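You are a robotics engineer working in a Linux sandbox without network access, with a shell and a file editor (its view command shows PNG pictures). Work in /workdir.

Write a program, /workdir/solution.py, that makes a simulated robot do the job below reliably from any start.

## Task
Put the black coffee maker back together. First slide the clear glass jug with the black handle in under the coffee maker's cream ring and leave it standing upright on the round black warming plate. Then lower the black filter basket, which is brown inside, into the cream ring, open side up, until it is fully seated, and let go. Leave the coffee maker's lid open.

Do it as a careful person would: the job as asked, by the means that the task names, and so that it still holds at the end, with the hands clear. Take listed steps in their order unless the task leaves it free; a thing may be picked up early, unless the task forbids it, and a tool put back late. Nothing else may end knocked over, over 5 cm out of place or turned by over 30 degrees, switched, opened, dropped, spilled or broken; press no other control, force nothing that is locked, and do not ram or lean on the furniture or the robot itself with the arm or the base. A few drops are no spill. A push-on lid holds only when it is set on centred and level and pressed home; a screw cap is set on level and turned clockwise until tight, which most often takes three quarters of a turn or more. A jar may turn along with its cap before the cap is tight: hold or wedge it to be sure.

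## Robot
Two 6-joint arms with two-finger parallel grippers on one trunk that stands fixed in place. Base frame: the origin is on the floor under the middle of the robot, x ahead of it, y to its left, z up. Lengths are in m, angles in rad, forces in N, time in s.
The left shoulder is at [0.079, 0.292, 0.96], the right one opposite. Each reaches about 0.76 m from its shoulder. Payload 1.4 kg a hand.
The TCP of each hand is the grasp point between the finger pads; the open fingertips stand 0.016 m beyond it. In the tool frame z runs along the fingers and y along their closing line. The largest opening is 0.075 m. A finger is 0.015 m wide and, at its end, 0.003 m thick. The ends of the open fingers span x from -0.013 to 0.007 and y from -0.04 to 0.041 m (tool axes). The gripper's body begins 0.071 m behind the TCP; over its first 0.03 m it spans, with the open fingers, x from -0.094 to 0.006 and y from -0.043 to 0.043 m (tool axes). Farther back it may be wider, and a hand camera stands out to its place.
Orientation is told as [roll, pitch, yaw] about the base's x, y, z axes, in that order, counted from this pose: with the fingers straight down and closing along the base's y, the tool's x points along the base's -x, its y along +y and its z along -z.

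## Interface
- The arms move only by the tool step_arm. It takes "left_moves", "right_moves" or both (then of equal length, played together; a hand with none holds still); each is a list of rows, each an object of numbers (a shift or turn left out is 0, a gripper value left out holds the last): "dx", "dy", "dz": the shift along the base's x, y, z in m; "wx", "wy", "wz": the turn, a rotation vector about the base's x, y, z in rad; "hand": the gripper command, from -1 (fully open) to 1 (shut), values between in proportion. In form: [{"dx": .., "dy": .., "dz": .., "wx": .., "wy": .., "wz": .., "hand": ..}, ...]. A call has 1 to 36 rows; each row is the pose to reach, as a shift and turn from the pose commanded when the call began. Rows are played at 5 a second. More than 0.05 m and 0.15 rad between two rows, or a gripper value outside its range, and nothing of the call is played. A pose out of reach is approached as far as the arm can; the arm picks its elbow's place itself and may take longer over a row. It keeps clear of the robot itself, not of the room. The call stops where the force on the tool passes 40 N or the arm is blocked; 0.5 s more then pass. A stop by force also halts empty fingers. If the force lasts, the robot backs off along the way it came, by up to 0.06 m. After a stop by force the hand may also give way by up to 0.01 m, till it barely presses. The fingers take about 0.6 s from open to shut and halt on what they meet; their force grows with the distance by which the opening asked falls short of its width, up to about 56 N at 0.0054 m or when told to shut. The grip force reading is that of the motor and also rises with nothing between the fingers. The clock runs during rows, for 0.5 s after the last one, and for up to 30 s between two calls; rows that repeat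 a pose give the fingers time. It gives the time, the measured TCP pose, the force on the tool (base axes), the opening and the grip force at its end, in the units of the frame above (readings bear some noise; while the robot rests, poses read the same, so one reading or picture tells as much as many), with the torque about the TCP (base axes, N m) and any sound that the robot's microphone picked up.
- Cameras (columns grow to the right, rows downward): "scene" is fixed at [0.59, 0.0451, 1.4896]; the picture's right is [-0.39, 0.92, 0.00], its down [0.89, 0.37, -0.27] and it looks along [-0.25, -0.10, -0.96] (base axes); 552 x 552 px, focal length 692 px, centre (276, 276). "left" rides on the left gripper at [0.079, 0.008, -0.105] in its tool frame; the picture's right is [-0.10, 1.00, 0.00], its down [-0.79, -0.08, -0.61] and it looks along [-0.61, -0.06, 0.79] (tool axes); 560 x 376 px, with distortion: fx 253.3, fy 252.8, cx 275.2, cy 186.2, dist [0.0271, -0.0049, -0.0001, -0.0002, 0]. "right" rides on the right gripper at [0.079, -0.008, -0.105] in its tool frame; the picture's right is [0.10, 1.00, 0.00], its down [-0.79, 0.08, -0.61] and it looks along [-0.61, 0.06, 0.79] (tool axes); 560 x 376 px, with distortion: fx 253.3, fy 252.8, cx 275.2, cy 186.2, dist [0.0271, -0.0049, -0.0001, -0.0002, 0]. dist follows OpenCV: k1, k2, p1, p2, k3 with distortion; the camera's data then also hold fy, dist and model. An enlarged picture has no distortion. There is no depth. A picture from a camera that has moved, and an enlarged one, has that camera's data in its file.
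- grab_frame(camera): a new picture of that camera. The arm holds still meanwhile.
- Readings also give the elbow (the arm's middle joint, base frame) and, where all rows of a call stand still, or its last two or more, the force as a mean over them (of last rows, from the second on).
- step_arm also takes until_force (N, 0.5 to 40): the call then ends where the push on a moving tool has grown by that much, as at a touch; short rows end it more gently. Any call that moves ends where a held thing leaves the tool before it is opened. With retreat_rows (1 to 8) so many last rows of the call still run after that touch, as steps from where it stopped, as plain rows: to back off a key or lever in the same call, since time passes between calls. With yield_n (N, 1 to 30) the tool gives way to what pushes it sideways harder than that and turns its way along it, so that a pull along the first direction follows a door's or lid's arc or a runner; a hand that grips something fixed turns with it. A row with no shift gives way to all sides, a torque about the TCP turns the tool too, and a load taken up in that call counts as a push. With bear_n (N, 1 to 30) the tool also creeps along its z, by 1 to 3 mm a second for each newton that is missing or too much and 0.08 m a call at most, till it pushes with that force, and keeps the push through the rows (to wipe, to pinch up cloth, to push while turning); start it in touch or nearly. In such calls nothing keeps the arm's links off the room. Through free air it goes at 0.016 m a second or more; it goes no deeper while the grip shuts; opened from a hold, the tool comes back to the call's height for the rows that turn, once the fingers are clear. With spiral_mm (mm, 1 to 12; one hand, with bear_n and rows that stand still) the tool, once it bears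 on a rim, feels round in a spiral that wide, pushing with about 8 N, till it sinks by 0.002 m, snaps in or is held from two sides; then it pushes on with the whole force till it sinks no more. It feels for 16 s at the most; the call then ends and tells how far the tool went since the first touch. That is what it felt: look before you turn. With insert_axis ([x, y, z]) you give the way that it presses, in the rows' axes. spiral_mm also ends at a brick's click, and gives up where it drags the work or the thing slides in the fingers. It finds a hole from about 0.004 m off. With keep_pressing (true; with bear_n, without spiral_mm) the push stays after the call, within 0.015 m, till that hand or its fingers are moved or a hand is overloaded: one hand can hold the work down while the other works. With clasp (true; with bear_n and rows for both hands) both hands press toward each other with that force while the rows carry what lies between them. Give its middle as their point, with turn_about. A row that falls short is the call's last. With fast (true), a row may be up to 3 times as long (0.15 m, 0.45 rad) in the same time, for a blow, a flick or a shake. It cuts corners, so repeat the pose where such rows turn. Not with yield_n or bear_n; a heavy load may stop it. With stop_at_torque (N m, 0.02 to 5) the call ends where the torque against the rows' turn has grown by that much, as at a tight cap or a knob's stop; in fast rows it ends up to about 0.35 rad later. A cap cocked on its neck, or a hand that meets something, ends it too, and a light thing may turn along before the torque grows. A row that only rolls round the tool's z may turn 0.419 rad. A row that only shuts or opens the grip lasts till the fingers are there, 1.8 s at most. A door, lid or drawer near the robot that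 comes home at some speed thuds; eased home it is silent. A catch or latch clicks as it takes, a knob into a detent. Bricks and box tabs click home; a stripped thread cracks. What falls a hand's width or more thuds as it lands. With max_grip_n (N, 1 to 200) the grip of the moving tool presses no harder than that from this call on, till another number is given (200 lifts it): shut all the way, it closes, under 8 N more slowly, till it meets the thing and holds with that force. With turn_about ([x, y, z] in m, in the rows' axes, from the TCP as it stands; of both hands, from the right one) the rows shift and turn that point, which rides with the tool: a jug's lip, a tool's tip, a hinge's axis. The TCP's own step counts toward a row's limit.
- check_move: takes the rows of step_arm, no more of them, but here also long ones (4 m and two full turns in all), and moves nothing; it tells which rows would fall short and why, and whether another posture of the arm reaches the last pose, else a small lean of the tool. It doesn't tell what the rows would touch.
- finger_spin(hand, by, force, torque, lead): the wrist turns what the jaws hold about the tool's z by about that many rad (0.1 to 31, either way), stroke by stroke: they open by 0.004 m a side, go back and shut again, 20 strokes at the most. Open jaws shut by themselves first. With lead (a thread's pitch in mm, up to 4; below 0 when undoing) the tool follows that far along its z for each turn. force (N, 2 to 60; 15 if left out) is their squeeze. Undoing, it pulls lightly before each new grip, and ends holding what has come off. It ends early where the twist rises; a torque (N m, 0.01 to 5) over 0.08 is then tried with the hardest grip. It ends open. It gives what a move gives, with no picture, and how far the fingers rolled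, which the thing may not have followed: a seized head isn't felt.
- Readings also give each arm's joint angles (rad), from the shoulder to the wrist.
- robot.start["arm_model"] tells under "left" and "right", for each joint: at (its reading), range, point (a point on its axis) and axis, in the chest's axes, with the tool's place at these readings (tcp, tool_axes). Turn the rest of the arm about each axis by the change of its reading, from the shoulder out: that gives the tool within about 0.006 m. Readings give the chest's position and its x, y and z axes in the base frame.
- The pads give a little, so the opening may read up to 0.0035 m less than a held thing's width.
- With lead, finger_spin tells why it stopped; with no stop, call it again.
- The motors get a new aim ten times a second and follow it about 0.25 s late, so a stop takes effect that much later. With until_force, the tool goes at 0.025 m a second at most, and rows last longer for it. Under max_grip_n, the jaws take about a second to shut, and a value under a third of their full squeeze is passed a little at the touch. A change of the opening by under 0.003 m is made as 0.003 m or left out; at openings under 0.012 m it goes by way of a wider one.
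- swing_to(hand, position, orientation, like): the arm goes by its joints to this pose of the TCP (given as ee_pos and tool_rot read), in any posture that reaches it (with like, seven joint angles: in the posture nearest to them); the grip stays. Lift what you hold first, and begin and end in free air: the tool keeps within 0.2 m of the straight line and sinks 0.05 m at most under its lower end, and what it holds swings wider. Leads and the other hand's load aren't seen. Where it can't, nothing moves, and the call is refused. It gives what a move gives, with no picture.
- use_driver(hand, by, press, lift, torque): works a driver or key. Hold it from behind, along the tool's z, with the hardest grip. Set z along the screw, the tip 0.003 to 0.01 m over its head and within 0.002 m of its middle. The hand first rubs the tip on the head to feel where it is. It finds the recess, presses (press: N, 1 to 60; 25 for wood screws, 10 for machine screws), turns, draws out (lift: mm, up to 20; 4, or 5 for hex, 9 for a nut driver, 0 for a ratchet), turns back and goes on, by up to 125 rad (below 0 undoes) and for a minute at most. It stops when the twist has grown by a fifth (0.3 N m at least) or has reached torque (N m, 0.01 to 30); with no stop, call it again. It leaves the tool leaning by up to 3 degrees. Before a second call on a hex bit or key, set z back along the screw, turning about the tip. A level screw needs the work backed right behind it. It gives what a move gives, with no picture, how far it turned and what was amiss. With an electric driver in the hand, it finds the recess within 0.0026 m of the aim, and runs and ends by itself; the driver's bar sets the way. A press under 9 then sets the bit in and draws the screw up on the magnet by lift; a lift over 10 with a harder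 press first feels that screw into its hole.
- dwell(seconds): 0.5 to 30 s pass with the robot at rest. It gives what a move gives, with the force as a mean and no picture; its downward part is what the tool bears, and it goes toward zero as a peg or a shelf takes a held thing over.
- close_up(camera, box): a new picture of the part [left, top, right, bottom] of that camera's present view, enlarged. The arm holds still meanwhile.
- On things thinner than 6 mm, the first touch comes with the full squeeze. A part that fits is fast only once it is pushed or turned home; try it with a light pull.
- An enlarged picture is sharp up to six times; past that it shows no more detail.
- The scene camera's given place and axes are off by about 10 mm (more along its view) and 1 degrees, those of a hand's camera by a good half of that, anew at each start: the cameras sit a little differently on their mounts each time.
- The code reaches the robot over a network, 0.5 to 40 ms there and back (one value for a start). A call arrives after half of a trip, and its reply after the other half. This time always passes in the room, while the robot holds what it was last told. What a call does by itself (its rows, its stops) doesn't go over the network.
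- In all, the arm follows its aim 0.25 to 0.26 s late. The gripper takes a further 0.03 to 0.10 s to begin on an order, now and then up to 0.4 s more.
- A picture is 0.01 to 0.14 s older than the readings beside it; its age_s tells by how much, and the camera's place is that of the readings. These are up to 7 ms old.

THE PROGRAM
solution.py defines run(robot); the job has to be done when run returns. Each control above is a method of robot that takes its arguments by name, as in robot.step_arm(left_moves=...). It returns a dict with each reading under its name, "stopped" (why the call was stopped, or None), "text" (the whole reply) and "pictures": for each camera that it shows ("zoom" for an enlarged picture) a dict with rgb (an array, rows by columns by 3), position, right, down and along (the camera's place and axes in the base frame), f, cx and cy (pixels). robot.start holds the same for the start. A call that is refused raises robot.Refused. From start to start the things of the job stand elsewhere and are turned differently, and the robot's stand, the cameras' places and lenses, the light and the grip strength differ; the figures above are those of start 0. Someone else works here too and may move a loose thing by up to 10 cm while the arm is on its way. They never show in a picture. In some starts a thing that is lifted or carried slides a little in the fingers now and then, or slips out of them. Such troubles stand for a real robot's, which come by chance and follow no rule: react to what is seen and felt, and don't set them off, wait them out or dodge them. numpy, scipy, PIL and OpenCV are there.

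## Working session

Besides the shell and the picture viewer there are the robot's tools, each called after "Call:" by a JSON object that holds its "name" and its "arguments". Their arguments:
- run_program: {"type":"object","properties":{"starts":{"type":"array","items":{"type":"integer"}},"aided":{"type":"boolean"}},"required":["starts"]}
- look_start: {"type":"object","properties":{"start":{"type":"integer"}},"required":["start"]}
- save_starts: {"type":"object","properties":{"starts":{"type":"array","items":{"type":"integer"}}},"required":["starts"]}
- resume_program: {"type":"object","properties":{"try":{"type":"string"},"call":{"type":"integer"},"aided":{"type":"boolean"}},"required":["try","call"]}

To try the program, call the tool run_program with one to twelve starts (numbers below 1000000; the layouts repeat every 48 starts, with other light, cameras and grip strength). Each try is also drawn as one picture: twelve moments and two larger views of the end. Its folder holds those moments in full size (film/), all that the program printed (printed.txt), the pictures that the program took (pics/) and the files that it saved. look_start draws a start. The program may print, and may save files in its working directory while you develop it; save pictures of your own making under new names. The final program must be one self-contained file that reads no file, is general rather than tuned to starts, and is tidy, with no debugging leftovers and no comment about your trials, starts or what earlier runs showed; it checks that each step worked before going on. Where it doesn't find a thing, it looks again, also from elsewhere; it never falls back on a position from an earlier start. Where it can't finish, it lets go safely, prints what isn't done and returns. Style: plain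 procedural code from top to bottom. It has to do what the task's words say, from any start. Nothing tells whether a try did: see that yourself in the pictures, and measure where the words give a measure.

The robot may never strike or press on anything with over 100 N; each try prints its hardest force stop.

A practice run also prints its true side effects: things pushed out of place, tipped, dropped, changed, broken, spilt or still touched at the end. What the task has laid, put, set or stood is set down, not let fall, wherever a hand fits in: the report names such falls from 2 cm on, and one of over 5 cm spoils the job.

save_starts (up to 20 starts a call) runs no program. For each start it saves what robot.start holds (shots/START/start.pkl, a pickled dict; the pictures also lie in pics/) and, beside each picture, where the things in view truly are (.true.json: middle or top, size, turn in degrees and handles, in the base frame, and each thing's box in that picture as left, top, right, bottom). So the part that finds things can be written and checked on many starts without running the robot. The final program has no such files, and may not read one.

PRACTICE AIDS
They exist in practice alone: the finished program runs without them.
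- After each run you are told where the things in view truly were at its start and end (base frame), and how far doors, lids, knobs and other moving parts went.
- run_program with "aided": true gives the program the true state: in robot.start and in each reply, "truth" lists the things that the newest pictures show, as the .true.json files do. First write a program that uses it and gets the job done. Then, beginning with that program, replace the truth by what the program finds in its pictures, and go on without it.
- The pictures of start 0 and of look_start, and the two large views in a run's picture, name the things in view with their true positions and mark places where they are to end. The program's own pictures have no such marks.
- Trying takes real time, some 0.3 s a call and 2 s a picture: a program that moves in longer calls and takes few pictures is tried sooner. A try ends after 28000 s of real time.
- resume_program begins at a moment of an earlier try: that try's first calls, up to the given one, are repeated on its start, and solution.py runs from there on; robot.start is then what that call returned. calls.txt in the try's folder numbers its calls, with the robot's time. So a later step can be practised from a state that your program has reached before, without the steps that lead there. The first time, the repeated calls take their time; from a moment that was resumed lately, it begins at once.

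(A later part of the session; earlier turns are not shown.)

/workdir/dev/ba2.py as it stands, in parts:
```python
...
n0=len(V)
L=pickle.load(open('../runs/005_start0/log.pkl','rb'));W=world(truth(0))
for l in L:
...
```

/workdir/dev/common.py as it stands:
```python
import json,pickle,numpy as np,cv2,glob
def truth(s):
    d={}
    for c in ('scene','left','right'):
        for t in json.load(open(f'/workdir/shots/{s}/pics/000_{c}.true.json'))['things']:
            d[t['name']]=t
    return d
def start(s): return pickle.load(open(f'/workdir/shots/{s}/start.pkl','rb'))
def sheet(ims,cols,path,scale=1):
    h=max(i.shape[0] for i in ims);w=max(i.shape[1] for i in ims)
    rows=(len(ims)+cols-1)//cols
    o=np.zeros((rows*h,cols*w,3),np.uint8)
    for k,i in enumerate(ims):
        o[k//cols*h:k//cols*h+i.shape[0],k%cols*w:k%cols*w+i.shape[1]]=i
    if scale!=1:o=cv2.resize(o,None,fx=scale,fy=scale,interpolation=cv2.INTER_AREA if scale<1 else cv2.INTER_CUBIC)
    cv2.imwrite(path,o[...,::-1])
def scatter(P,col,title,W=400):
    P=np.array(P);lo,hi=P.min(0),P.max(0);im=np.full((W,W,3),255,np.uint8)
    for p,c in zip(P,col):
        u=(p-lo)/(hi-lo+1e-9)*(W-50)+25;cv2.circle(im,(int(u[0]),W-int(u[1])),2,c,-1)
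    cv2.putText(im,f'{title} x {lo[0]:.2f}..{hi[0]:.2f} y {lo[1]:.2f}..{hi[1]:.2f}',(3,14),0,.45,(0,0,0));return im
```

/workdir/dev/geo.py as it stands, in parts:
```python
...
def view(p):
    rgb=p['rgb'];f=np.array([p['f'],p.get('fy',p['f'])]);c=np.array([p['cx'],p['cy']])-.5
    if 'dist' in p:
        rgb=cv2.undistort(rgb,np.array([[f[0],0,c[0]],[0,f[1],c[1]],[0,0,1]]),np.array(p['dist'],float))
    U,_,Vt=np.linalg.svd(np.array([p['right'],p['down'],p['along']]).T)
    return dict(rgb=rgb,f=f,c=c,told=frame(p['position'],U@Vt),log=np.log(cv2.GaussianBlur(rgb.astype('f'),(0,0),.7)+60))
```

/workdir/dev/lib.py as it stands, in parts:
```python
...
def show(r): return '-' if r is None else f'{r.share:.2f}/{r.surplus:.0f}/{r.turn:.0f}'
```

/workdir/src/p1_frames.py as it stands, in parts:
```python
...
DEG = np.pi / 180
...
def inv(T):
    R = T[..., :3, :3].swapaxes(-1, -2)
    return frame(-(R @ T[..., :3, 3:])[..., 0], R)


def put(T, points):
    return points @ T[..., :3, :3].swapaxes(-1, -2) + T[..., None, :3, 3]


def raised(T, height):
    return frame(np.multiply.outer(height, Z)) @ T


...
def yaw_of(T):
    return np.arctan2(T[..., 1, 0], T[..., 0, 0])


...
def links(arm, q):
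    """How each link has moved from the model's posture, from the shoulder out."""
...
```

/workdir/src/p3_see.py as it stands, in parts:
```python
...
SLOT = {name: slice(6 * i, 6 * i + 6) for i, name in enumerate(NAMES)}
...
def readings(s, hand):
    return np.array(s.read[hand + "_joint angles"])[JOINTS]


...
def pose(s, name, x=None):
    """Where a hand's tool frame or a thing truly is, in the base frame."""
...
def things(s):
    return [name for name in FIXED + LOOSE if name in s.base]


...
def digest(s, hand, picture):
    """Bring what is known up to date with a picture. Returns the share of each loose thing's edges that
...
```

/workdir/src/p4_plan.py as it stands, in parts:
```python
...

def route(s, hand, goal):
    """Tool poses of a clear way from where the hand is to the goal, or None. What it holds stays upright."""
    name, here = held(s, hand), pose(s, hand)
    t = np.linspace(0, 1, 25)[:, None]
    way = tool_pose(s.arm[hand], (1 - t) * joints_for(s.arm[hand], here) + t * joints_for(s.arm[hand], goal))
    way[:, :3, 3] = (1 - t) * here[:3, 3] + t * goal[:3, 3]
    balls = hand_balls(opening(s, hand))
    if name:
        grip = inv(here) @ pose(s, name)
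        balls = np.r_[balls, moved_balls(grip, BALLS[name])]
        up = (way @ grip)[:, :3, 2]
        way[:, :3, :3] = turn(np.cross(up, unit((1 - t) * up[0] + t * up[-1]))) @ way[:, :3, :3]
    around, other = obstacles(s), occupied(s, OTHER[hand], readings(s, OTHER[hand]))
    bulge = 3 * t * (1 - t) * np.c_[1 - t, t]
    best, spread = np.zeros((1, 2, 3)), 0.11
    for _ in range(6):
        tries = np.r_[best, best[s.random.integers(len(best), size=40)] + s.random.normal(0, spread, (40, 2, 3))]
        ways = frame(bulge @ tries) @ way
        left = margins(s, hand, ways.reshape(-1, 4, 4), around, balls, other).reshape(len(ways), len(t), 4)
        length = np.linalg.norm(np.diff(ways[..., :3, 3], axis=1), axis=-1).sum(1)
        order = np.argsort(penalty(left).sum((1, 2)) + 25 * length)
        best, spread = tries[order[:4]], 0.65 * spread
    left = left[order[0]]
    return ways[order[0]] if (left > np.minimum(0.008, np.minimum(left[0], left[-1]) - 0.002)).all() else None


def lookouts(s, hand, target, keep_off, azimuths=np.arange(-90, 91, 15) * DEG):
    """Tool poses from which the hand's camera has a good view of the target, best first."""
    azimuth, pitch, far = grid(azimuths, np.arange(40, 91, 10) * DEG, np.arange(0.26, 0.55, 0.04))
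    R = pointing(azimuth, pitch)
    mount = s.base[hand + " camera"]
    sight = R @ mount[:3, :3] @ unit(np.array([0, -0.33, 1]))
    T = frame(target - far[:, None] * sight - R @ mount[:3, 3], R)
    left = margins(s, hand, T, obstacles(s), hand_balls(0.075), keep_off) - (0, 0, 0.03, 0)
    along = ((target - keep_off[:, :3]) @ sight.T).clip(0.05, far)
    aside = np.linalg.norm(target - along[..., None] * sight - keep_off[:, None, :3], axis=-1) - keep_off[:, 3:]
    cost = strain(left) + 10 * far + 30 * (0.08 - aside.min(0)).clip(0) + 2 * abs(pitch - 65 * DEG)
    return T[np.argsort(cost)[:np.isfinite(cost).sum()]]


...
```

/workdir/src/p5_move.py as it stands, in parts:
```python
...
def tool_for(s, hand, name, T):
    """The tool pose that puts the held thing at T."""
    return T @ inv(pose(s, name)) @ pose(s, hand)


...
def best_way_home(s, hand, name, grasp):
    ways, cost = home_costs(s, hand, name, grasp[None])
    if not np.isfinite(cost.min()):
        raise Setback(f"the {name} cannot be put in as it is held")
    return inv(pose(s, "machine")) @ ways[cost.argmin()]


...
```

```bash
cd /workdir && cat src/p5_move.py && cat dev/debug.py dev/lib.py dev/build.py
```

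```text
# ---------------------------------------------------------------- moving and looking

FRICTION = np.array([0.003, 0.009, 0.0055, 0.0055, 0.0045, 0.004])      # how far each joint trails its command
SHUT = 1.0


class Setback(Exception):
    """A step did not go as planned; the job goes on from what is seen next."""


def finger_order(width):
    return 1 - 2 * width / 0.075


def apart(a, b):
    """Distance and angle between two poses."""
    return np.linalg.norm(a[:3, 3] - b[:3, 3]), np.linalg.norm(rotvec(a[:3, :3].T @ b[:3, :3]))


def step(s, hand, rows, **options):
    """One call of step_arm, after which the readings and the doubt about the arm's play are renewed."""
    before = readings(s, hand)
    reply = s.robot.step_arm(**{hand + "_moves": rows}, **options)
    s.read.update(reply)
    k, kept = SLOT[hand + " play"], np.exp(-np.linalg.norm(readings(s, hand) - before) / 0.8)
    s.x[k] *= kept
    s.cov[k, :] *= kept
    s.cov[:, k] *= kept
    loosen(s, hand + " play", PLAY * np.sqrt(1 - kept ** 2))
    if reply["stopped"]:
        s.friction[hand] = np.zeros(6)
        raise Setback(reply["stopped"])


def glide(s, hand, poses, pace=0.012, width=None):
    """Move the tool through true poses, at most `pace` metres a row, making up for the joints' friction."""
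    arm = s.arm[hand]
    way = np.r_[[readings(s, hand)], joints(s, hand, np.array(poses))].clip(*arm.range.T)
    tools = tool_pose(arm, way)
    spans = np.array([apart(a, b) for a, b in zip(tools, tools[1:])]) / (pace, min(3.5 * pace, 0.08))
    passed = np.r_[0, np.cumsum(spans.max(1) + 1e-6)]
    t = np.linspace(0, 1, int(1.3 * passed[-1]) + 2)[1:]
    path = np.stack([np.interp(passed[-1] * (t - 0.04 * np.sin(2 * np.pi * t)), passed, q) for q in way.T], 1)
    for part in np.array_split(path, 1 + len(path) // 34):
        last, lead, rows = readings(s, hand), s.friction[hand], []
        origin = tool_pose(arm, last + lead)
        for q in [*part, part[-1]]:
            last, lead = q, np.clip(lead + 4 * (q - last), -FRICTION, FRICTION)
            T = tool_pose(arm, q + lead)
            shift = np.r_[T[:3, 3] - origin[:3, 3], rotvec(T[:3, :3] @ origin[:3, :3].T)]
            rows.append(dict(zip(("dx", "dy", "dz", "wx", "wy", "wz"), shift.tolist())))
        if width is not None:
            rows[0]["hand"] = finger_order(width)
        step(s, hand, rows)
        s.friction[hand] = np.clip(last + lead - readings(s, hand), -FRICTION, FRICTION)
        short, askew = apart(tool_pose(arm, last), tool_pose(arm, readings(s, hand)))
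        if DEBUG: moved(s, hand, last, len(rows))
        if short > 0.04 or askew > 0.2:
            raise Setback(f"the {hand} arm fell {short:.3f} m short")


def settle(s, hand, T, within=0.002, tries=4):
    """Bring the tool to a pose close by, correcting until the readings say that it is there."""
    for _ in range(tries):
        short, askew = apart(pose(s, hand), T)
        if short < within and askew < 6 * within:
            break
        glide(s, hand, [T])


def fingers(s, hand, order):
    step(s, hand, [{"hand": order}] * 4)


def look(s, hand):
    return digest(s, hand, s.robot.grab_frame(camera=hand)["pictures"][hand])


def way_to(s, hand, T):
    way = route(s, hand, T)
    if way is None:
        raise Setback(f"no clear way for the {hand} arm")
    return way[1:]


def look_from(s, hand, poses):
    """Go to the first of these poses to which there is a clear way, and look."""
    for T in poses[:4]:
        way = route(s, hand, T)
        if way is not None:
            glide(s, hand, way[1:], 0.03, 0.075)
            break
    return look(s, hand)


def look_around(s, hand, target, attempt=0):
    """Look at a point from high up; each attempt does so from another side."""
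    inward = 1 if hand == "right" else -1
    azimuths = inward * (np.array([-15, 0, 15]) + (30, 65, 0, 45)[attempt % 4]) * DEG
    poses = lookouts(s, hand, target, occupied(s, OTHER[hand], readings(s, OTHER[hand])), azimuths)
    return look_from(s, hand, poses[poses[:, 2, 3] > 0.72])


def survey(s):
    """Find the machine, the tables, the basket and the jug."""
    for hand in HANDS:
        digest(s, hand, s.robot.start["pictures"][hand])
    for attempt in range(4):
        for hand, name in (("right", "table"), ("left", "machine")):
            name = next((n for n in (name, "machine", "ring") if n in s.base), None)
            ahead = np.array([0.5, 0.12 if hand == "left" else -0.12, 0.48])
            target = (pose(s, name)[:3, 3] + ahead) / 2 if name else ahead
            look_around(s, hand, target + 0.07 * Z, attempt)
        if len(things(s)) == 5 and min(s.turn_seen.get(name, 0) for name in ROUND) > 6:
            break
    return [name for name in ("machine", "table", "stand", *LOOSE) if name not in s.base]


# ---------------------------------------------------------------- the steps of the job

def stand_by(s, hand, target, tools):
    """Bring the idle hand to where it sees the target and is out of the way of the other's tool poses."""
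    worker = OTHER[hand]
    q = joints(s, worker, np.array(tools))
    q = np.r_[[readings(s, worker)], q, (q[1:] + q[:-1]) / 2]
    look_from(s, hand, lookouts(s, hand, target, np.concatenate([occupied(s, worker, each) for each in q])))


def look_for_change(s, hand, name, needed=True):
    """Look, and raise a setback unless the loose things still stand where they were and the named one is seen."""
    were = {n: pose(s, n) for n in obstacles(s) if n in LOOSE}
    share = look(s, hand)[name]
    for n, was in were.items():
        shift, angle = apart(was, pose(s, n))
        if shift > 0.018 or angle > 15 * DEG:
            raise Setback(f"the {n} is not where it was")
    if (share or 0) < 0.55 and (needed or share is not None):
        raise Setback(f"the {name} is not seen where it was")


def check_hold(s, hand, name):
    if opening(s, hand) < 0.0015:
        raise Setback(f"the {name} is not in the fingers")


def take(s, hand, name, number):
    """Grasp a thing and lift it a little."""
    grasp, away = GRASPS[name][0][number], frame(GRASPS[name][1][number])
    way = way_to(s, hand, pose(s, name) @ away @ grasp)
    far = np.nonzero(np.linalg.norm(way[:, :3, 3] - way[-1, :3, 3], axis=1) > 0.06)[0]
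    if len(far) > 1:
        glide(s, hand, way[:far[-1] + 1], 0.03, GAPE)
        look_for_change(s, hand, name, False)
        way = way_to(s, hand, pose(s, name) @ away @ grasp)
    glide(s, hand, way, 0.02, GAPE)
    look_for_change(s, hand, name)
    settle(s, hand, pose(s, name) @ away @ grasp, 0.004)
    s.way_out = (hand, pose(s, hand))
    glide(s, hand, [pose(s, name) @ grasp])
    look_for_change(s, hand, name)
    settle(s, hand, pose(s, name) @ grasp)
    fingers(s, hand, SHUT)
    check_hold(s, hand, name)
    stood, s.way_out = pose(s, name), None
    assume(s, name, inv(pose(s, hand)) @ stood, np.repeat([0.003, 3 * DEG], 3), hand)
    settle(s, hand, raised(pose(s, hand), LIFT), 0.005, 3)
    look_at_load(s, hand, name)


def look_at_load(s, hand, name, both=True):
    check_hold(s, hand, name)
    shares = [look(s, h)[name] or 0 for h in ((OTHER[hand], hand) if both else (hand,))]
    if max(shares) < 0.5:
        raise Setback(f"the {name} is not seen in the fingers")


def tool_for(s, hand, name, T):
    """The tool pose that puts the held thing at T."""
    return T @ inv(pose(s, name)) @ pose(s, hand)


def let_go(s, hand, name, T, away):
    """Set the held thing down at T, open the fingers and draw them away."""
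    settle(s, hand, tool_for(s, hand, name, raised(T, 0.008)), 0.003, 3)
    settle(s, hand, tool_for(s, hand, name, raised(T, -0.002)), 0.002, 2)
    check_hold(s, hand, name)
    here = pose(s, name)
    fingers(s, hand, finger_order(GAPE))
    assume(s, name, upright((*here[:2, 3], T[2, 3]), yaw_of(here)), standing(0.004, 4 * DEG))
    out = frame(T[:3, :3] @ away) @ pose(s, hand)
    glide(s, hand, [out])
    settle(s, hand, out, 0.006, 1)


def restand(s, hand, name, number, spot):
    """Stand the held thing at another spot on the table."""
    glide(s, hand, way_to(s, hand, tool_for(s, hand, name, raised(spot, LIFT))), 0.02)
    look_at_load(s, hand, name)
    settle(s, hand, tool_for(s, hand, name, raised(spot, LIFT)), 0.004, 2)
    let_go(s, hand, name, spot, GRASPS[name][1][number])
    look(s, hand)


def best_way_home(s, hand, name, grasp):
    ways, cost = home_costs(s, hand, name, grasp[None])
    if not np.isfinite(cost.min()):
        raise Setback(f"the {name} cannot be put in as it is held")
    return inv(pose(s, "machine")) @ ways[cost.argmin()]


def put_in(s, hand, name):
    """Carry the held thing to the machine and put it in its place."""
    steps = best_way_home(s, hand, name, inv(pose(s, name)) @ pose(s, hand))
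    glide(s, hand, way_to(s, hand, tool_for(s, hand, name, pose(s, "machine") @ raised(steps[0], 0.006))), 0.02)
    if name == "basket":
        steps = np.array([steps[0], raised(steps[-1], 0.025), steps[-1]])
    for k, T in enumerate(steps[:-1]):
        if k:
            glide(s, hand, [tool_for(s, hand, name, pose(s, "machine") @ T)])
        look_at_load(s, hand, name, k in (0, len(steps) - 2))
        settle(s, hand, tool_for(s, hand, name, pose(s, "machine") @ T))
    let_go(s, hand, name, pose(s, "machine") @ steps[-1], LEAVE[name])


def in_place(s, name):
    T = inv(pose(s, "machine")) @ pose(s, name)
    return (not s.parent[name] and np.hypot(*T[:2, 3]) < 0.008 and abs(T[2, 3] - SEAT[name]) < 0.004
            and tilt_of(T) < 4 * DEG)


def carry(s, name):
    """Carry a thing one stage further: to a better spot on the table, or into the machine."""
    cost, hand, number, spot = plan(s, name)
    if DEBUG: planned(s, name, cost, hand, number, spot)
    if not np.isfinite(cost):
        raise Setback(f"there is no way to take the {name}")
    s.setbacks[name, hand, number] = s.setbacks.get((name, hand, number), 0) + 0.3
    grasp = GRASPS[name][0][number]
    ends = [spot] if spot is not None else pose(s, "machine") @ best_way_home(s, hand, name, grasp)[[0, -1]]
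    stops = [T @ grasp for T in (pose(s, name), raised(pose(s, name), 0.1), raised(ends[0], 0.05), *ends)]
    stand_by(s, OTHER[hand], ends[-1][:3, 3] + 0.06 * Z, stops)
    take(s, hand, name, number)
    if spot is None:
        put_in(s, hand, name)
        for h in (hand, OTHER[hand]):
            look(s, h)
    else:
        restand(s, hand, name, number, spot)


def run(robot):
    s = new_state(robot)
    if DEBUG: begin(s)
    missing = survey(s)
    if missing:
        print("Not done: could not find the", ", ".join(missing))
        return
    for name in ("jug", "basket"):
        for _ in range(4):
            if in_place(s, name):
                break
            try:
                carry(s, name)
            except Setback as why:
                print("Setback:", why)
                if any(s.parent[n] for n in LOOSE):
                    return
    print([in_place(s, name) for name in LOOSE])


# ---- development hooks
import pickle, time, copy
DEBUG = 1
REC = []; MOVES = []; TRUTH = {}
def show(r): return '-' if r is None else f'{r.share:.2f}/{r.surplus:.0f}/{r.turn:.0f}'
class Spy:
    def __init__(me, robot): me.r = robot; me.start = robot.start; me.n = 0; me.note(robot.start)
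    def note(me, out):
        for t in out.get('truth') or []: TRUTH[t['name']] = t
    def __getattr__(me, k):
        f = getattr(me.r, k)
        if k == 'Refused': return f
        def g(**kw):
            out = f(**kw); me.n += 1; me.note(out)
            if out.get('stopped'): print('   STOPPED', out['stopped'])
            if out.get('sound') or 'sound' in out.get('text', ''): print('   SOUND', [l for l in out['text'].split('\n') if 'sound' in l])
            return out
        return g
def begin(s):
    s.robot = Spy(s.robot); s.shown = {}; s.t0 = time.time()
def record(s, hand, picture):
    p = dict(picture); p['rgb'] = cv2.imencode('.png', p['rgb'])[1]
    st = {k: copy.deepcopy(v) for k, v in vars(s).items() if k not in ('robot', 'read')}
    st['read'] = {k: v for k, v in s.read.items() if k not in ('pictures', 'text', 'truth')}
    REC.append(dict(hand=hand, picture=p, state=st, truth=dict(TRUTH)))
def errors(s, truth):
    out = ''
    if 'warming plate' in truth and 'machine' in s.base:
        P = np.array(truth['warming plate']['top']); M = pose(s, 'machine'); off = M[:3, 3] - P
        out += f' M{(off*1e3).round().astype(int)[:2]}{wrap(yaw_of(M)-155*DEG)/DEG:.0f}'
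        for n, k, c in (('jug', 'coffee jug', (.0235, 0, .0675)), ('basket', 'filter basket', (.016, 0, .046))):
            if k in truth and n in s.base:
                t = truth[k]; T = pose(s, n); e = put(T, np.array([c]))[0] - t['centre']
                out += f' {n[0].upper()}{"h" if s.parent[n] else ""}{(e*1e3).round().astype(int)}{wrap(yaw_of(T)-t["yaw"]*DEG)/DEG:.0f} t{tilt_of(T)/DEG:.0f}/{t["tilt"]}'
    return ' '.join(out.split())
def report(s, view, fixed):
    print(f'L{len(REC)-1} c{getattr(s.robot,"n",0)} {view.hand[0]} F{show(fixed)} b{show(s.shown["basket"])} j{show(s.shown["jug"])}', errors(s, TRUTH), flush=True)
def moved(s, hand, q, n):
    a = tool_pose(s.arm[hand], q); b = tool_pose(s.arm[hand], readings(s, hand))
    MOVES.append((hand, q, readings(s, hand), n, held(s, hand)))
    print(f'  m {hand[0]}{n}', ((b-a)[:3, 3]*1e3).round().astype(int), f'{apart(a,b)[1]/DEG:.1f}', 'F', np.round(s.read[hand+'_wrist_force']).astype(int), 'w', opening(s, hand))
def planned(s, name, cost, hand, number, spot):
    T = GRASPS[name][0][number]
    print(f'PLAN {name} {cost:.1f} {hand} #{number} az{np.degrees(np.arctan2(T[1,3],T[0,3])):.0f} p{np.degrees(np.arcsin(-T[2,2])):.0f}', 'home' if spot is None else f'{spot[:2,3].round(3)} {yaw_of(spot)/DEG:.0f}')
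job = run
def run(robot):
    t = time.time(); c = time.process_time()
    try: job(robot)
    finally:
        pickle.dump((REC, MOVES), open('log.pkl', 'wb'))
        print(f'real {time.time()-t:.0f} cpu {time.process_time()-c:.0f}')
        print('\n'*3 + ' '*1500)
import sys,glob,time
sys.path.insert(0,'/workdir/dev')
from common import *
for f in sorted(glob.glob('/workdir/src/p[0-9]_*.py')): exec(compile(open(f).read(),f,'exec'))
def world(t):
    P=np.array(t['warming plate']['top']);W=dict(machine=upright(P,155*DEG),table=upright(P+[-.1037,-.2666,.031],0.),stand=upright(P+[.038,.002,-.029],0.))
    for n,k,o in (('jug','coffee jug',.0235),('basket','filter basket',.016)):
        y=t[k]['yaw']*DEG;W[n]=upright(np.r_[t[k]['centre'][:2],.48]-o*heading(np.array(y)),y)
    return W
def overlay(s,view,scale=1,names=None):
    im=(255*(np.clip(np.exp(view.level)-60,0,255)/255.)**.7).astype(np.uint8);im=cv2.resize(im,None,fx=scale,fy=scale,interpolation=cv2.INTER_CUBIC)
    pts,n,sg=expected_edges(s,view,names or things(s)+[view.hand])
    uv=np.concatenate([project(view,put(from_camera(s,view,k),p)) for k,p in pts])
    for (x,y),g in zip((uv+.5)*scale-.5,sg): cv2.circle(im,(int(x*16),int(y*16)),10,(255,0,0) if g else (0,80,255),-1,cv2.LINE_AA,4)
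    return im
def fake(n): return new_state(SimpleNamespace(start=start(n)))
def err(s,W,n):
    T=pose(s,n);return np.r_[(T[:3,3]-W[n][:3,3])*1e3,wrap(yaw_of(T)-yaw_of(W[n]))/DEG].round(0).astype(int)

DEBUG=0
def show(r): return '-' if r is None else f'{r.share:.2f}/{r.surplus:.0f}/{r.turn:.0f}'
import glob,sys,re
s=''.join(open(f).read() for f in sorted(glob.glob('/workdir/src/p[0-9]_*.py')))
if 'final' in sys.argv: s=re.sub(r'(?m)^ *if DEBUG.*\n','',s)
else: s+=open('/workdir/dev/debug.py').read()
open('/workdir/solution.py','w').write(s);compile(s,'solution.py','exec');print(s.count('\n'),'lines')
```

```bash
cd /workdir && cat dev/common.py && ls runs runs/010_start0 && cat runs/010_start0/printed.txt | head -100
```

```text
import json,pickle,numpy as np,cv2,glob
def truth(s):
    d={}
    for c in ('scene','left','right'):
        for t in json.load(open(f'/workdir/shots/{s}/pics/000_{c}.true.json'))['things']:
            d[t['name']]=t
    return d
def start(s): return pickle.load(open(f'/workdir/shots/{s}/start.pkl','rb'))
def sheet(ims,cols,path,scale=1):
    h=max(i.shape[0] for i in ims);w=max(i.shape[1] for i in ims)
    rows=(len(ims)+cols-1)//cols
    o=np.zeros((rows*h,cols*w,3),np.uint8)
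    for k,i in enumerate(ims):
        o[k//cols*h:k//cols*h+i.shape[0],k%cols*w:k%cols*w+i.shape[1]]=i
    if scale!=1:o=cv2.resize(o,None,fx=scale,fy=scale,interpolation=cv2.INTER_AREA if scale<1 else cv2.INTER_CUBIC)
    cv2.imwrite(path,o[...,::-1])
def scatter(P,col,title,W=400):
    P=np.array(P);lo,hi=P.min(0),P.max(0);im=np.full((W,W,3),255,np.uint8)
    for p,c in zip(P,col):
        u=(p-lo)/(hi-lo+1e-9)*(W-50)+25;cv2.circle(im,(int(u[0]),W-int(u[1])),2,c,-1)
    cv2.putText(im,f'{title} x {lo[0]:.2f}..{hi[0]:.2f} y {lo[1]:.2f}..{hi[1]:.2f}',(3,14),0,.45,(0,0,0));return im
runs:
002_start1
004_start2
004_start5
004_start9
005_start0
006_start5
007_start0
008_start0
009_start0
010_start0

runs/010_start0:
calls.txt
film
film.png
log.pkl
pics
printed.txt
solution.py
L0 c0 l F- b0.78/117/6 j0.73/157/52 M[ 9 -12]-5 J[-18 -1 0]-4 t0/0 B[-7 -7 0]-5 t0/0
L1 c0 r F0.80/461/-7 b0.87/149/16 j0.77/153/16 M[ 9 -12]-4 J[-14 0 0]-4 t0/0 B[-5 -6 0]-4 t0/0
  m r9 [1 0 1] 0.3 F [-4 -1  2] w 0.075
L2 c2 r F0.78/318/34 b0.83/122/9 j0.76/57/0 M[ 6 -10]-3 J[-10 -1 0]-3 t0/0 B[-4 -6 -1]-4 t0/0
  m l10 [-2  0  1] 0.5 F [-1  0  2] w 0.075
L3 c4 l F0.79/349/40 b0.89/177/10 j0.70/63/0 M[ 3 -10]-2 J[-10 -5 0]-2 t0/0 B[-5 -7 -1]-3 t0/0
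PLAN jug 3.2 right #7 az0 p52 [ 0.444 -0.188] 120
  m l21 [ 1  0 -1] 0.4 F [ 0 -1  2] w 0.075
L4 c6 l F0.87/214/56 b0.95/205/6 j0.80/183/52 M[ -1 -10]-1 J[ -7 -11 0]-2 t0/0 B[-5 -9 0]-1 t0/0
  m r7 [-3 -2 -3] 0.7 F [ 1  0 -2] w 0.044
L5 c8 r F0.81/330/20 b0.84/79/0 j0.75/119/20 M[ 0 -9]-1 J[-6 -5 0]-1 t0/0 B[-4 -6 0]-1 t0/0
  m r9 [1 0 2] 0.4 F [0 0 3] w 0.044
L6 c10 r F0.73/220/66 b- j0.81/137/30 M[ 0 -8]-1 J[-3 -4 1]-1 t0/0 B[-2 -6 0]-1 t0/0
  m r8 [ 4  0 -1] 1.3 F [0 0 3] w 0.044
L7 c12 r F0.69/151/2 b- j0.78/74/22 M[ 1 -8]-1 J[-2 -2 1]0 t0/0 B[-1 -6 0]-1 t0/0
  m r2 [-1  0 -3] 0.4 F [ 0  0 -3] w 0.044
  m r2 [1 0 1] 0.3 F [ 0  0 -4] w 0.044
  m r5 [-14  -3  -7] 2.7 F [ 1  1 -7] w 0.0148
  m r3 [-1 -2 -2] 1.2 F [ 0  0 -6] w 0.0148
L8 c18 l F0.89/232/56 b0.95/203/6 j0.78/168/25 M[ 1 -8]-1 Jh[-3 -9 1]1 t1/1 B[-2 -7 -1]-0 t0/0
L9 c19 r F0.71/191/15 b- j0.74/69/34 M[ 1 -8]-1 Jh[-4 -7 1]-2 t1/1 B[-2 -7 0]-0 t0/0
  m r19 [ 0  1 -1] 3.3 F [-2 -3 -6] w 0.0148
  m r18 [13  7  5] 2.1 F [ 0 -2  0] w 0.0148
L10 c22 l F0.90/244/60 b0.91/190/6 j0.84/111/34 M[ 1 -8]-1 Jh[-3 -9 2]-2 t2/1 B[-2 -7 0]0 t0/0
L11 c23 r F0.83/45/0 b0.91/116/0 j0.83/92/33 M[ 1 -7]-1 Jh[-2 -7 1]-1 t2/1 B[-2 -6 0]0 t0/0
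  m r3 [-7 -6 -9] 1.2 F [ 3  3 -8] w 0.0148
  m r3 [1 2 0] 0.2 F [ 0  2 -6] w 0.0148
  m r4 [3 3 5] 1.0 F [-2 -2 -1] w 0.0148
  m r2 [1 2 0] 0.1 F [-4 -5  3] w 0.0148
  m r3 [7 2 5] 1.0 F [-2 -2  2] w 0.0148
  m r2 [5 0 3] 1.4 F [0 0 2] w 0.0148
  m r8 [ 0  0 -3] 0.1 F [ 3  2 -3] w 0.0438
L12 c32 r F0.80/39/0 b0.92/111/0 j0.88/167/28 M[ 1 -7]-1 J[-1 -6 1]-0 t0/0 B[-1 -6 0]-0 t0/0
PLAN jug 0.3 left #2 az0 p25 home
  m r25 [4 1 5] 0.7 F [-4 -1  1] w 0.0748
  m r24 [1 0 1] 0.7 F [-6 -2  2] w 0.0748
L13 c35 r F0.83/398/40 b0.88/65/15 j- M[ 2 -6]-1 J[ 0 -6 1]0 t0/0 B[ 0 -4 0]0 t0/0
  m l10 [2 0 0] 0.4 F [0 2 3] w 0.044
L14 c37 l F0.78/32/0 b0.95/157/0 j0.88/204/29 M[ 3 -7]-1 J[ 1 -9 1]0 t0/0 B[ 0 -6 1]0 t0/0
  m l6 [ 3 -1  1] 0.6 F [-1  3  2] w 0.044
L15 c39 l F- b0.96/92/0 j0.77/89/16 M[ 3 -7]-1 J[-1 -8 1]-1 t0/0 B[-1 -6 1]0 t0/0
  m l2 [-1 -2  0] 0.5 F [ 0 -1 -2] w 0.044
  m l8 [ 0 -1 -1] 0.4 F [-1  1  4] w 0.044
L16 c42 l F0.54/9/0 b0.82/31/0 j0.77/91/29 M[ 3 -7]-1 J[ 3 -11 2]-1 t0/0 B[ 0 -5 0]-0 t0/0
  m l2 [ 2 -1  1] 0.4 F [-1  1  4] w 0.044
  m l2 [ 1 -2  1] 0.4 F [ 0 -1  0] w 0.044
  m l2 [ 0  1 -1] 0.2 F [ 0 -1 -1] w 0.044
  m l5 [-12  12 -20] 3.6 F [ 0 -1 -6] w 0.0144
  m l4 [ -7  10 -15] 3.6 F [ 0  0 -5] w 0.0144
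  m l4 [ 1  0 -3] 0.8 F [-1  0 -4] w 0.0144
L17 c50 r F0.85/401/53 b0.86/62/13 j- M[ 3 -7]-1 Jh[ 5 -13 4]-2 t1/1 B[ 0 -3 0]0 t0/0
L18 c51 l F0.58/14/0 b0.83/36/0 j0.73/81/1 M[ 3 -7]-1 Jh[ 6 -12 3]-0 t1/1 B[-1 -4 1]0 t0/0
Setback: no clear way for the left arm
real 141 cpu 22



                                                                                                                                                                                                                                                                                                                                                                                                                                                                                                                                                                                                                                                                                                                                                                                                                                                                                                                                                                                                                                                                                                                                                                                                                                                                                                                                                                                                                                                                                                                                                            
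```

```bash
cd /workdir && cat >> dev/lib.py <<'EOF'
import copy
def load(run):
    d=sorted(glob.glob(f'/workdir/runs/{run}*'))[0];return pickle.load(open(d+'/log.pkl','rb'))
def restore(rec):
    s=SimpleNamespace(**copy.deepcopy(rec['state']));s.robot=None
    p=dict(rec['picture']);p['rgb']=cv2.imdecode(p['rgb'],1)
    return s,p
def record(*a): pass
def report(s,view,fixed): print(view.hand,'F',show(fixed),'b',show(s.shown['basket']),'j',show(s.shown['jug']))
EOF
cat > /tmp/r.py <<'EOF'
exec(open('/workdir/dev/lib.py').read())
np.set_printoptions(precision=3,suppress=True,linewidth=150)
REC,_=load('010_start0')
s,p=restore(REC[-1]);digest(s,REC[-1]['hand'],p)
hand='left';name='jug'
for n in things(s): print(n,pose(s,n)[:3,3],yaw_of(pose(s,n))/DEG)
steps = best_way_home(s, hand, name, inv(pose(s, name)) @ pose(s, hand))
print(steps[:,:3,3],yaw_of(steps)/DEG)
goal=tool_for(s, hand, name, pose(s, "machine") @ raised(steps[0], 0.006))
import inspect
src=open('/workdir/src/p4_plan.py').read()
i=src.index('def route');j=src.index('def lookouts')
exec(src[i:j].replace("    return ways[order[0]] if","    print(np.c_[ways[order[0]][:,:3,3],left]);return ways[order[0]] if"))
route(s,hand,goal)
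print(pose(s,'right')[:3,3])
EOF
python /tmp/r.py
```

```text
table [ 0.45  -0.103  0.48 ] -5.125399342360719e-06
stand [0.595 0.163 0.42 ] -2.0714170913120622e-06
machine [0.559 0.161 0.449] 154.25240906856652
basket [ 0.512 -0.048  0.481] 142.1719652364009
jug [ 0.458 -0.191  0.506] 122.85464761878553
[[0.16  0.    0.011]
 [0.105 0.    0.011]
 [0.05  0.    0.011]
 [0.    0.    0.011]
 [0.    0.    0.   ]] [50. 50. 50. 50. 50.]
[[ 0.408 -0.109  0.59   0.071  0.061  0.025  0.123]
 [ 0.397 -0.112  0.608  0.068  0.068  0.029  0.123]
 [ 0.388 -0.114  0.624  0.067  0.078  0.03   0.125]
 [ 0.38  -0.116  0.637  0.068  0.073  0.034  0.127]
 [ 0.374 -0.117  0.648  0.07   0.066  0.039  0.131]
 [ 0.37  -0.117  0.657  0.074  0.059  0.038  0.135]
 [ 0.366 -0.116  0.665  0.079  0.052  0.036  0.141]
 [ 0.364 -0.114  0.67   0.084  0.043  0.034  0.148]
 [ 0.362 -0.11   0.674  0.089  0.034  0.029  0.156]
 [ 0.361 -0.106  0.676  0.095  0.025  0.024  0.166]
 [ 0.361 -0.1    0.676  0.1    0.017  0.019  0.175]
 [ 0.361 -0.092  0.675  0.105  0.01   0.016  0.177]
 [ 0.362 -0.083  0.672  0.11   0.003  0.014  0.177]
 [ 0.362 -0.072  0.668  0.114 -0.001  0.009  0.175]
 [ 0.362 -0.059  0.663  0.113  0.001  0.004  0.174]
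 [ 0.363 -0.044  0.656  0.111  0.006 -0.003  0.156]
 [ 0.362 -0.028  0.648  0.107  0.016 -0.011  0.134]
 [ 0.362 -0.009  0.639  0.102  0.016 -0.019  0.13 ]
 [ 0.36   0.012  0.629  0.098  0.016 -0.018  0.132]
 [ 0.358  0.036  0.618  0.094  0.017 -0.011  0.134]
 [ 0.355  0.062  0.606  0.091  0.019  0.009  0.165]
 [ 0.35   0.09   0.594  0.085  0.023 -0.     0.198]
 [ 0.345  0.122  0.581  0.079  0.028  0.     0.174]
 [ 0.337  0.156  0.567  0.07   0.028  0.008  0.145]
 [ 0.328  0.193  0.552  0.045  0.032  0.027  0.103]]
[ 0.566 -0.067  0.761]
```

View /workdir/runs/010_start0/film.png

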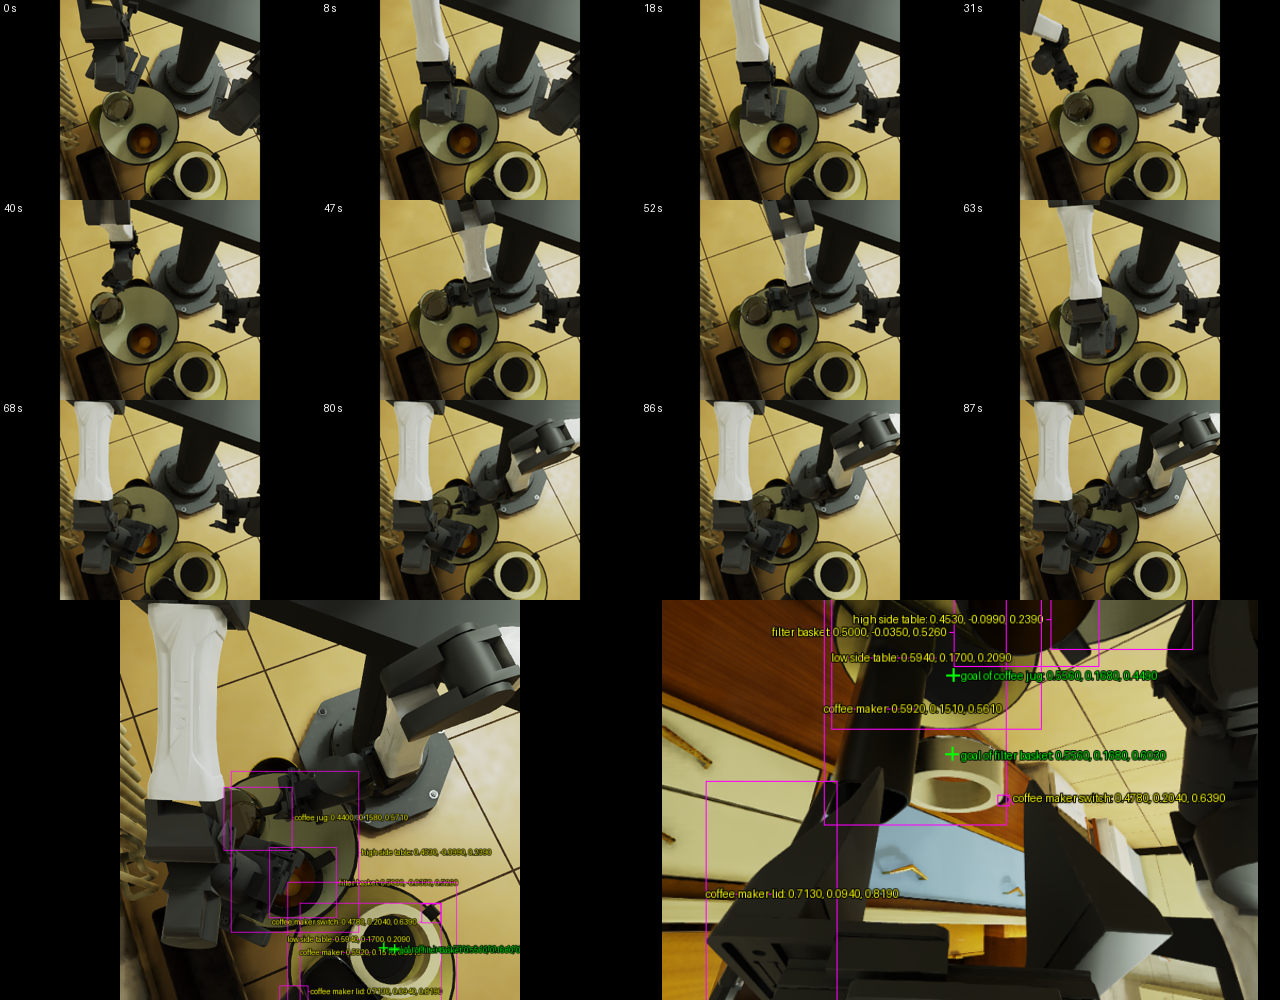

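```bash
cd /workdir && cat > /tmp/r2.py <<'EOF'
exec(open('/workdir/dev/lib.py').read())
np.set_printoptions(precision=3,suppress=True,linewidth=150)
REC,M=load('010_start0')
for k,(h,q,r,n,held_) in enumerate(M): print(k,h[0],n,held_,(r-q)*1e3//1)
for i in (9,11,18):
    s,p=restore(REC[i]);hand=s.parent['jug']
    arm=s.arm[hand];q=readings(s,hand)+s.x[SLOT[hand]]
    mv=links(arm,q);c=put(pose(s,'jug'),np.array([[0.008,0,0.06]]))[0]
    tau=[np.cross(c-put(mv[j],arm.point[j][None])[0],-Z)@(mv[j][:3,:3]@arm.axis[j]) for j in range(6)]
    print(i,hand,np.array(tau))
EOF
python /tmp/r2.py
```

```text
0 r 9 None [ 0. -4. -1.  1.  0.  5.]
1 l 10 None [-2. -3. -1. 10. -5.  0.]
2 l 21 None [ -2.   9.  -1. -15.  -4.   6.]
3 r 7 None [-1.  8.  4. -5.  6. -6.]
4 r 9 None [  1. -10.  -4.  16.   0.  -8.]
5 r 8 None [  0.   7.  -7. -15.  -2. -14.]
6 r 2 None [ -2.  13.  -6. -11.  -4.   6.]
7 r 2 None [ 0. -4.  3. -7.  0.  4.]
8 r 5 jug [-1. 13.  6. 26. 14. -5.]
9 r 3 jug [ -2.   0. -10.  26.  11.  -4.]
10 r 19 jug [ 19.   0. -18.  34.  26. -34.]
11 r 18 jug [   2.   33. -112.  108.   21.   38.]
12 r 3 jug [ 0. 24.  3. -6.  5.  4.]
13 r 3 jug [  2.   5. -14.   7.  -1.  -1.]
14 r 4 jug [  0. -17.   8.  -9.   0.   0.]
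15 r 2 jug [  2.   2. -11.   8.  -1.   0.]
16 r 3 jug [ -2.  -6. -16.  11.  14.   0.]
17 r 2 jug [  0.  -6.  -2. -10.  21. -10.]
18 r 8 None [-1.  9. -5. -7.  0. -3.]
19 r 25 None [ -1.  -6. -12.   4.   1.   0.]
20 r 24 None [ -3.  32. -73.  46.  -4.   3.]
21 l 10 None [-4.  1. -6. -1. -3. -5.]
22 l 6 None [-3.  2. -6. -6. -2. -4.]
23 l 2 None [ 1.  4. -4. -6. -5.  3.]
24 l 8 None [ 1.  0. -6. 11. -2. -4.]
25 l 2 None [-1.  1. -7. -2. -1.  2.]
26 l 2 None [ 1.  1. -7. -2. -1.  0.]
27 l 2 None [-1.  1.  0. -2.  2.  0.]
28 l 5 jug [ 0. 23.  7. 32.  0. -4.]
29 l 4 jug [-1.  9.  2. 51.  8. -2.]
30 l 4 jug [ -2.   3. -12.  19.   4.   2.]
9 right [0.    0.347 0.113 0.135 0.087 0.001]
11 right [ 0.     0.364  0.114 -0.033 -0.147  0.001]
18 left [ 0.     0.602  0.339  0.278  0.02  -0.001]
```

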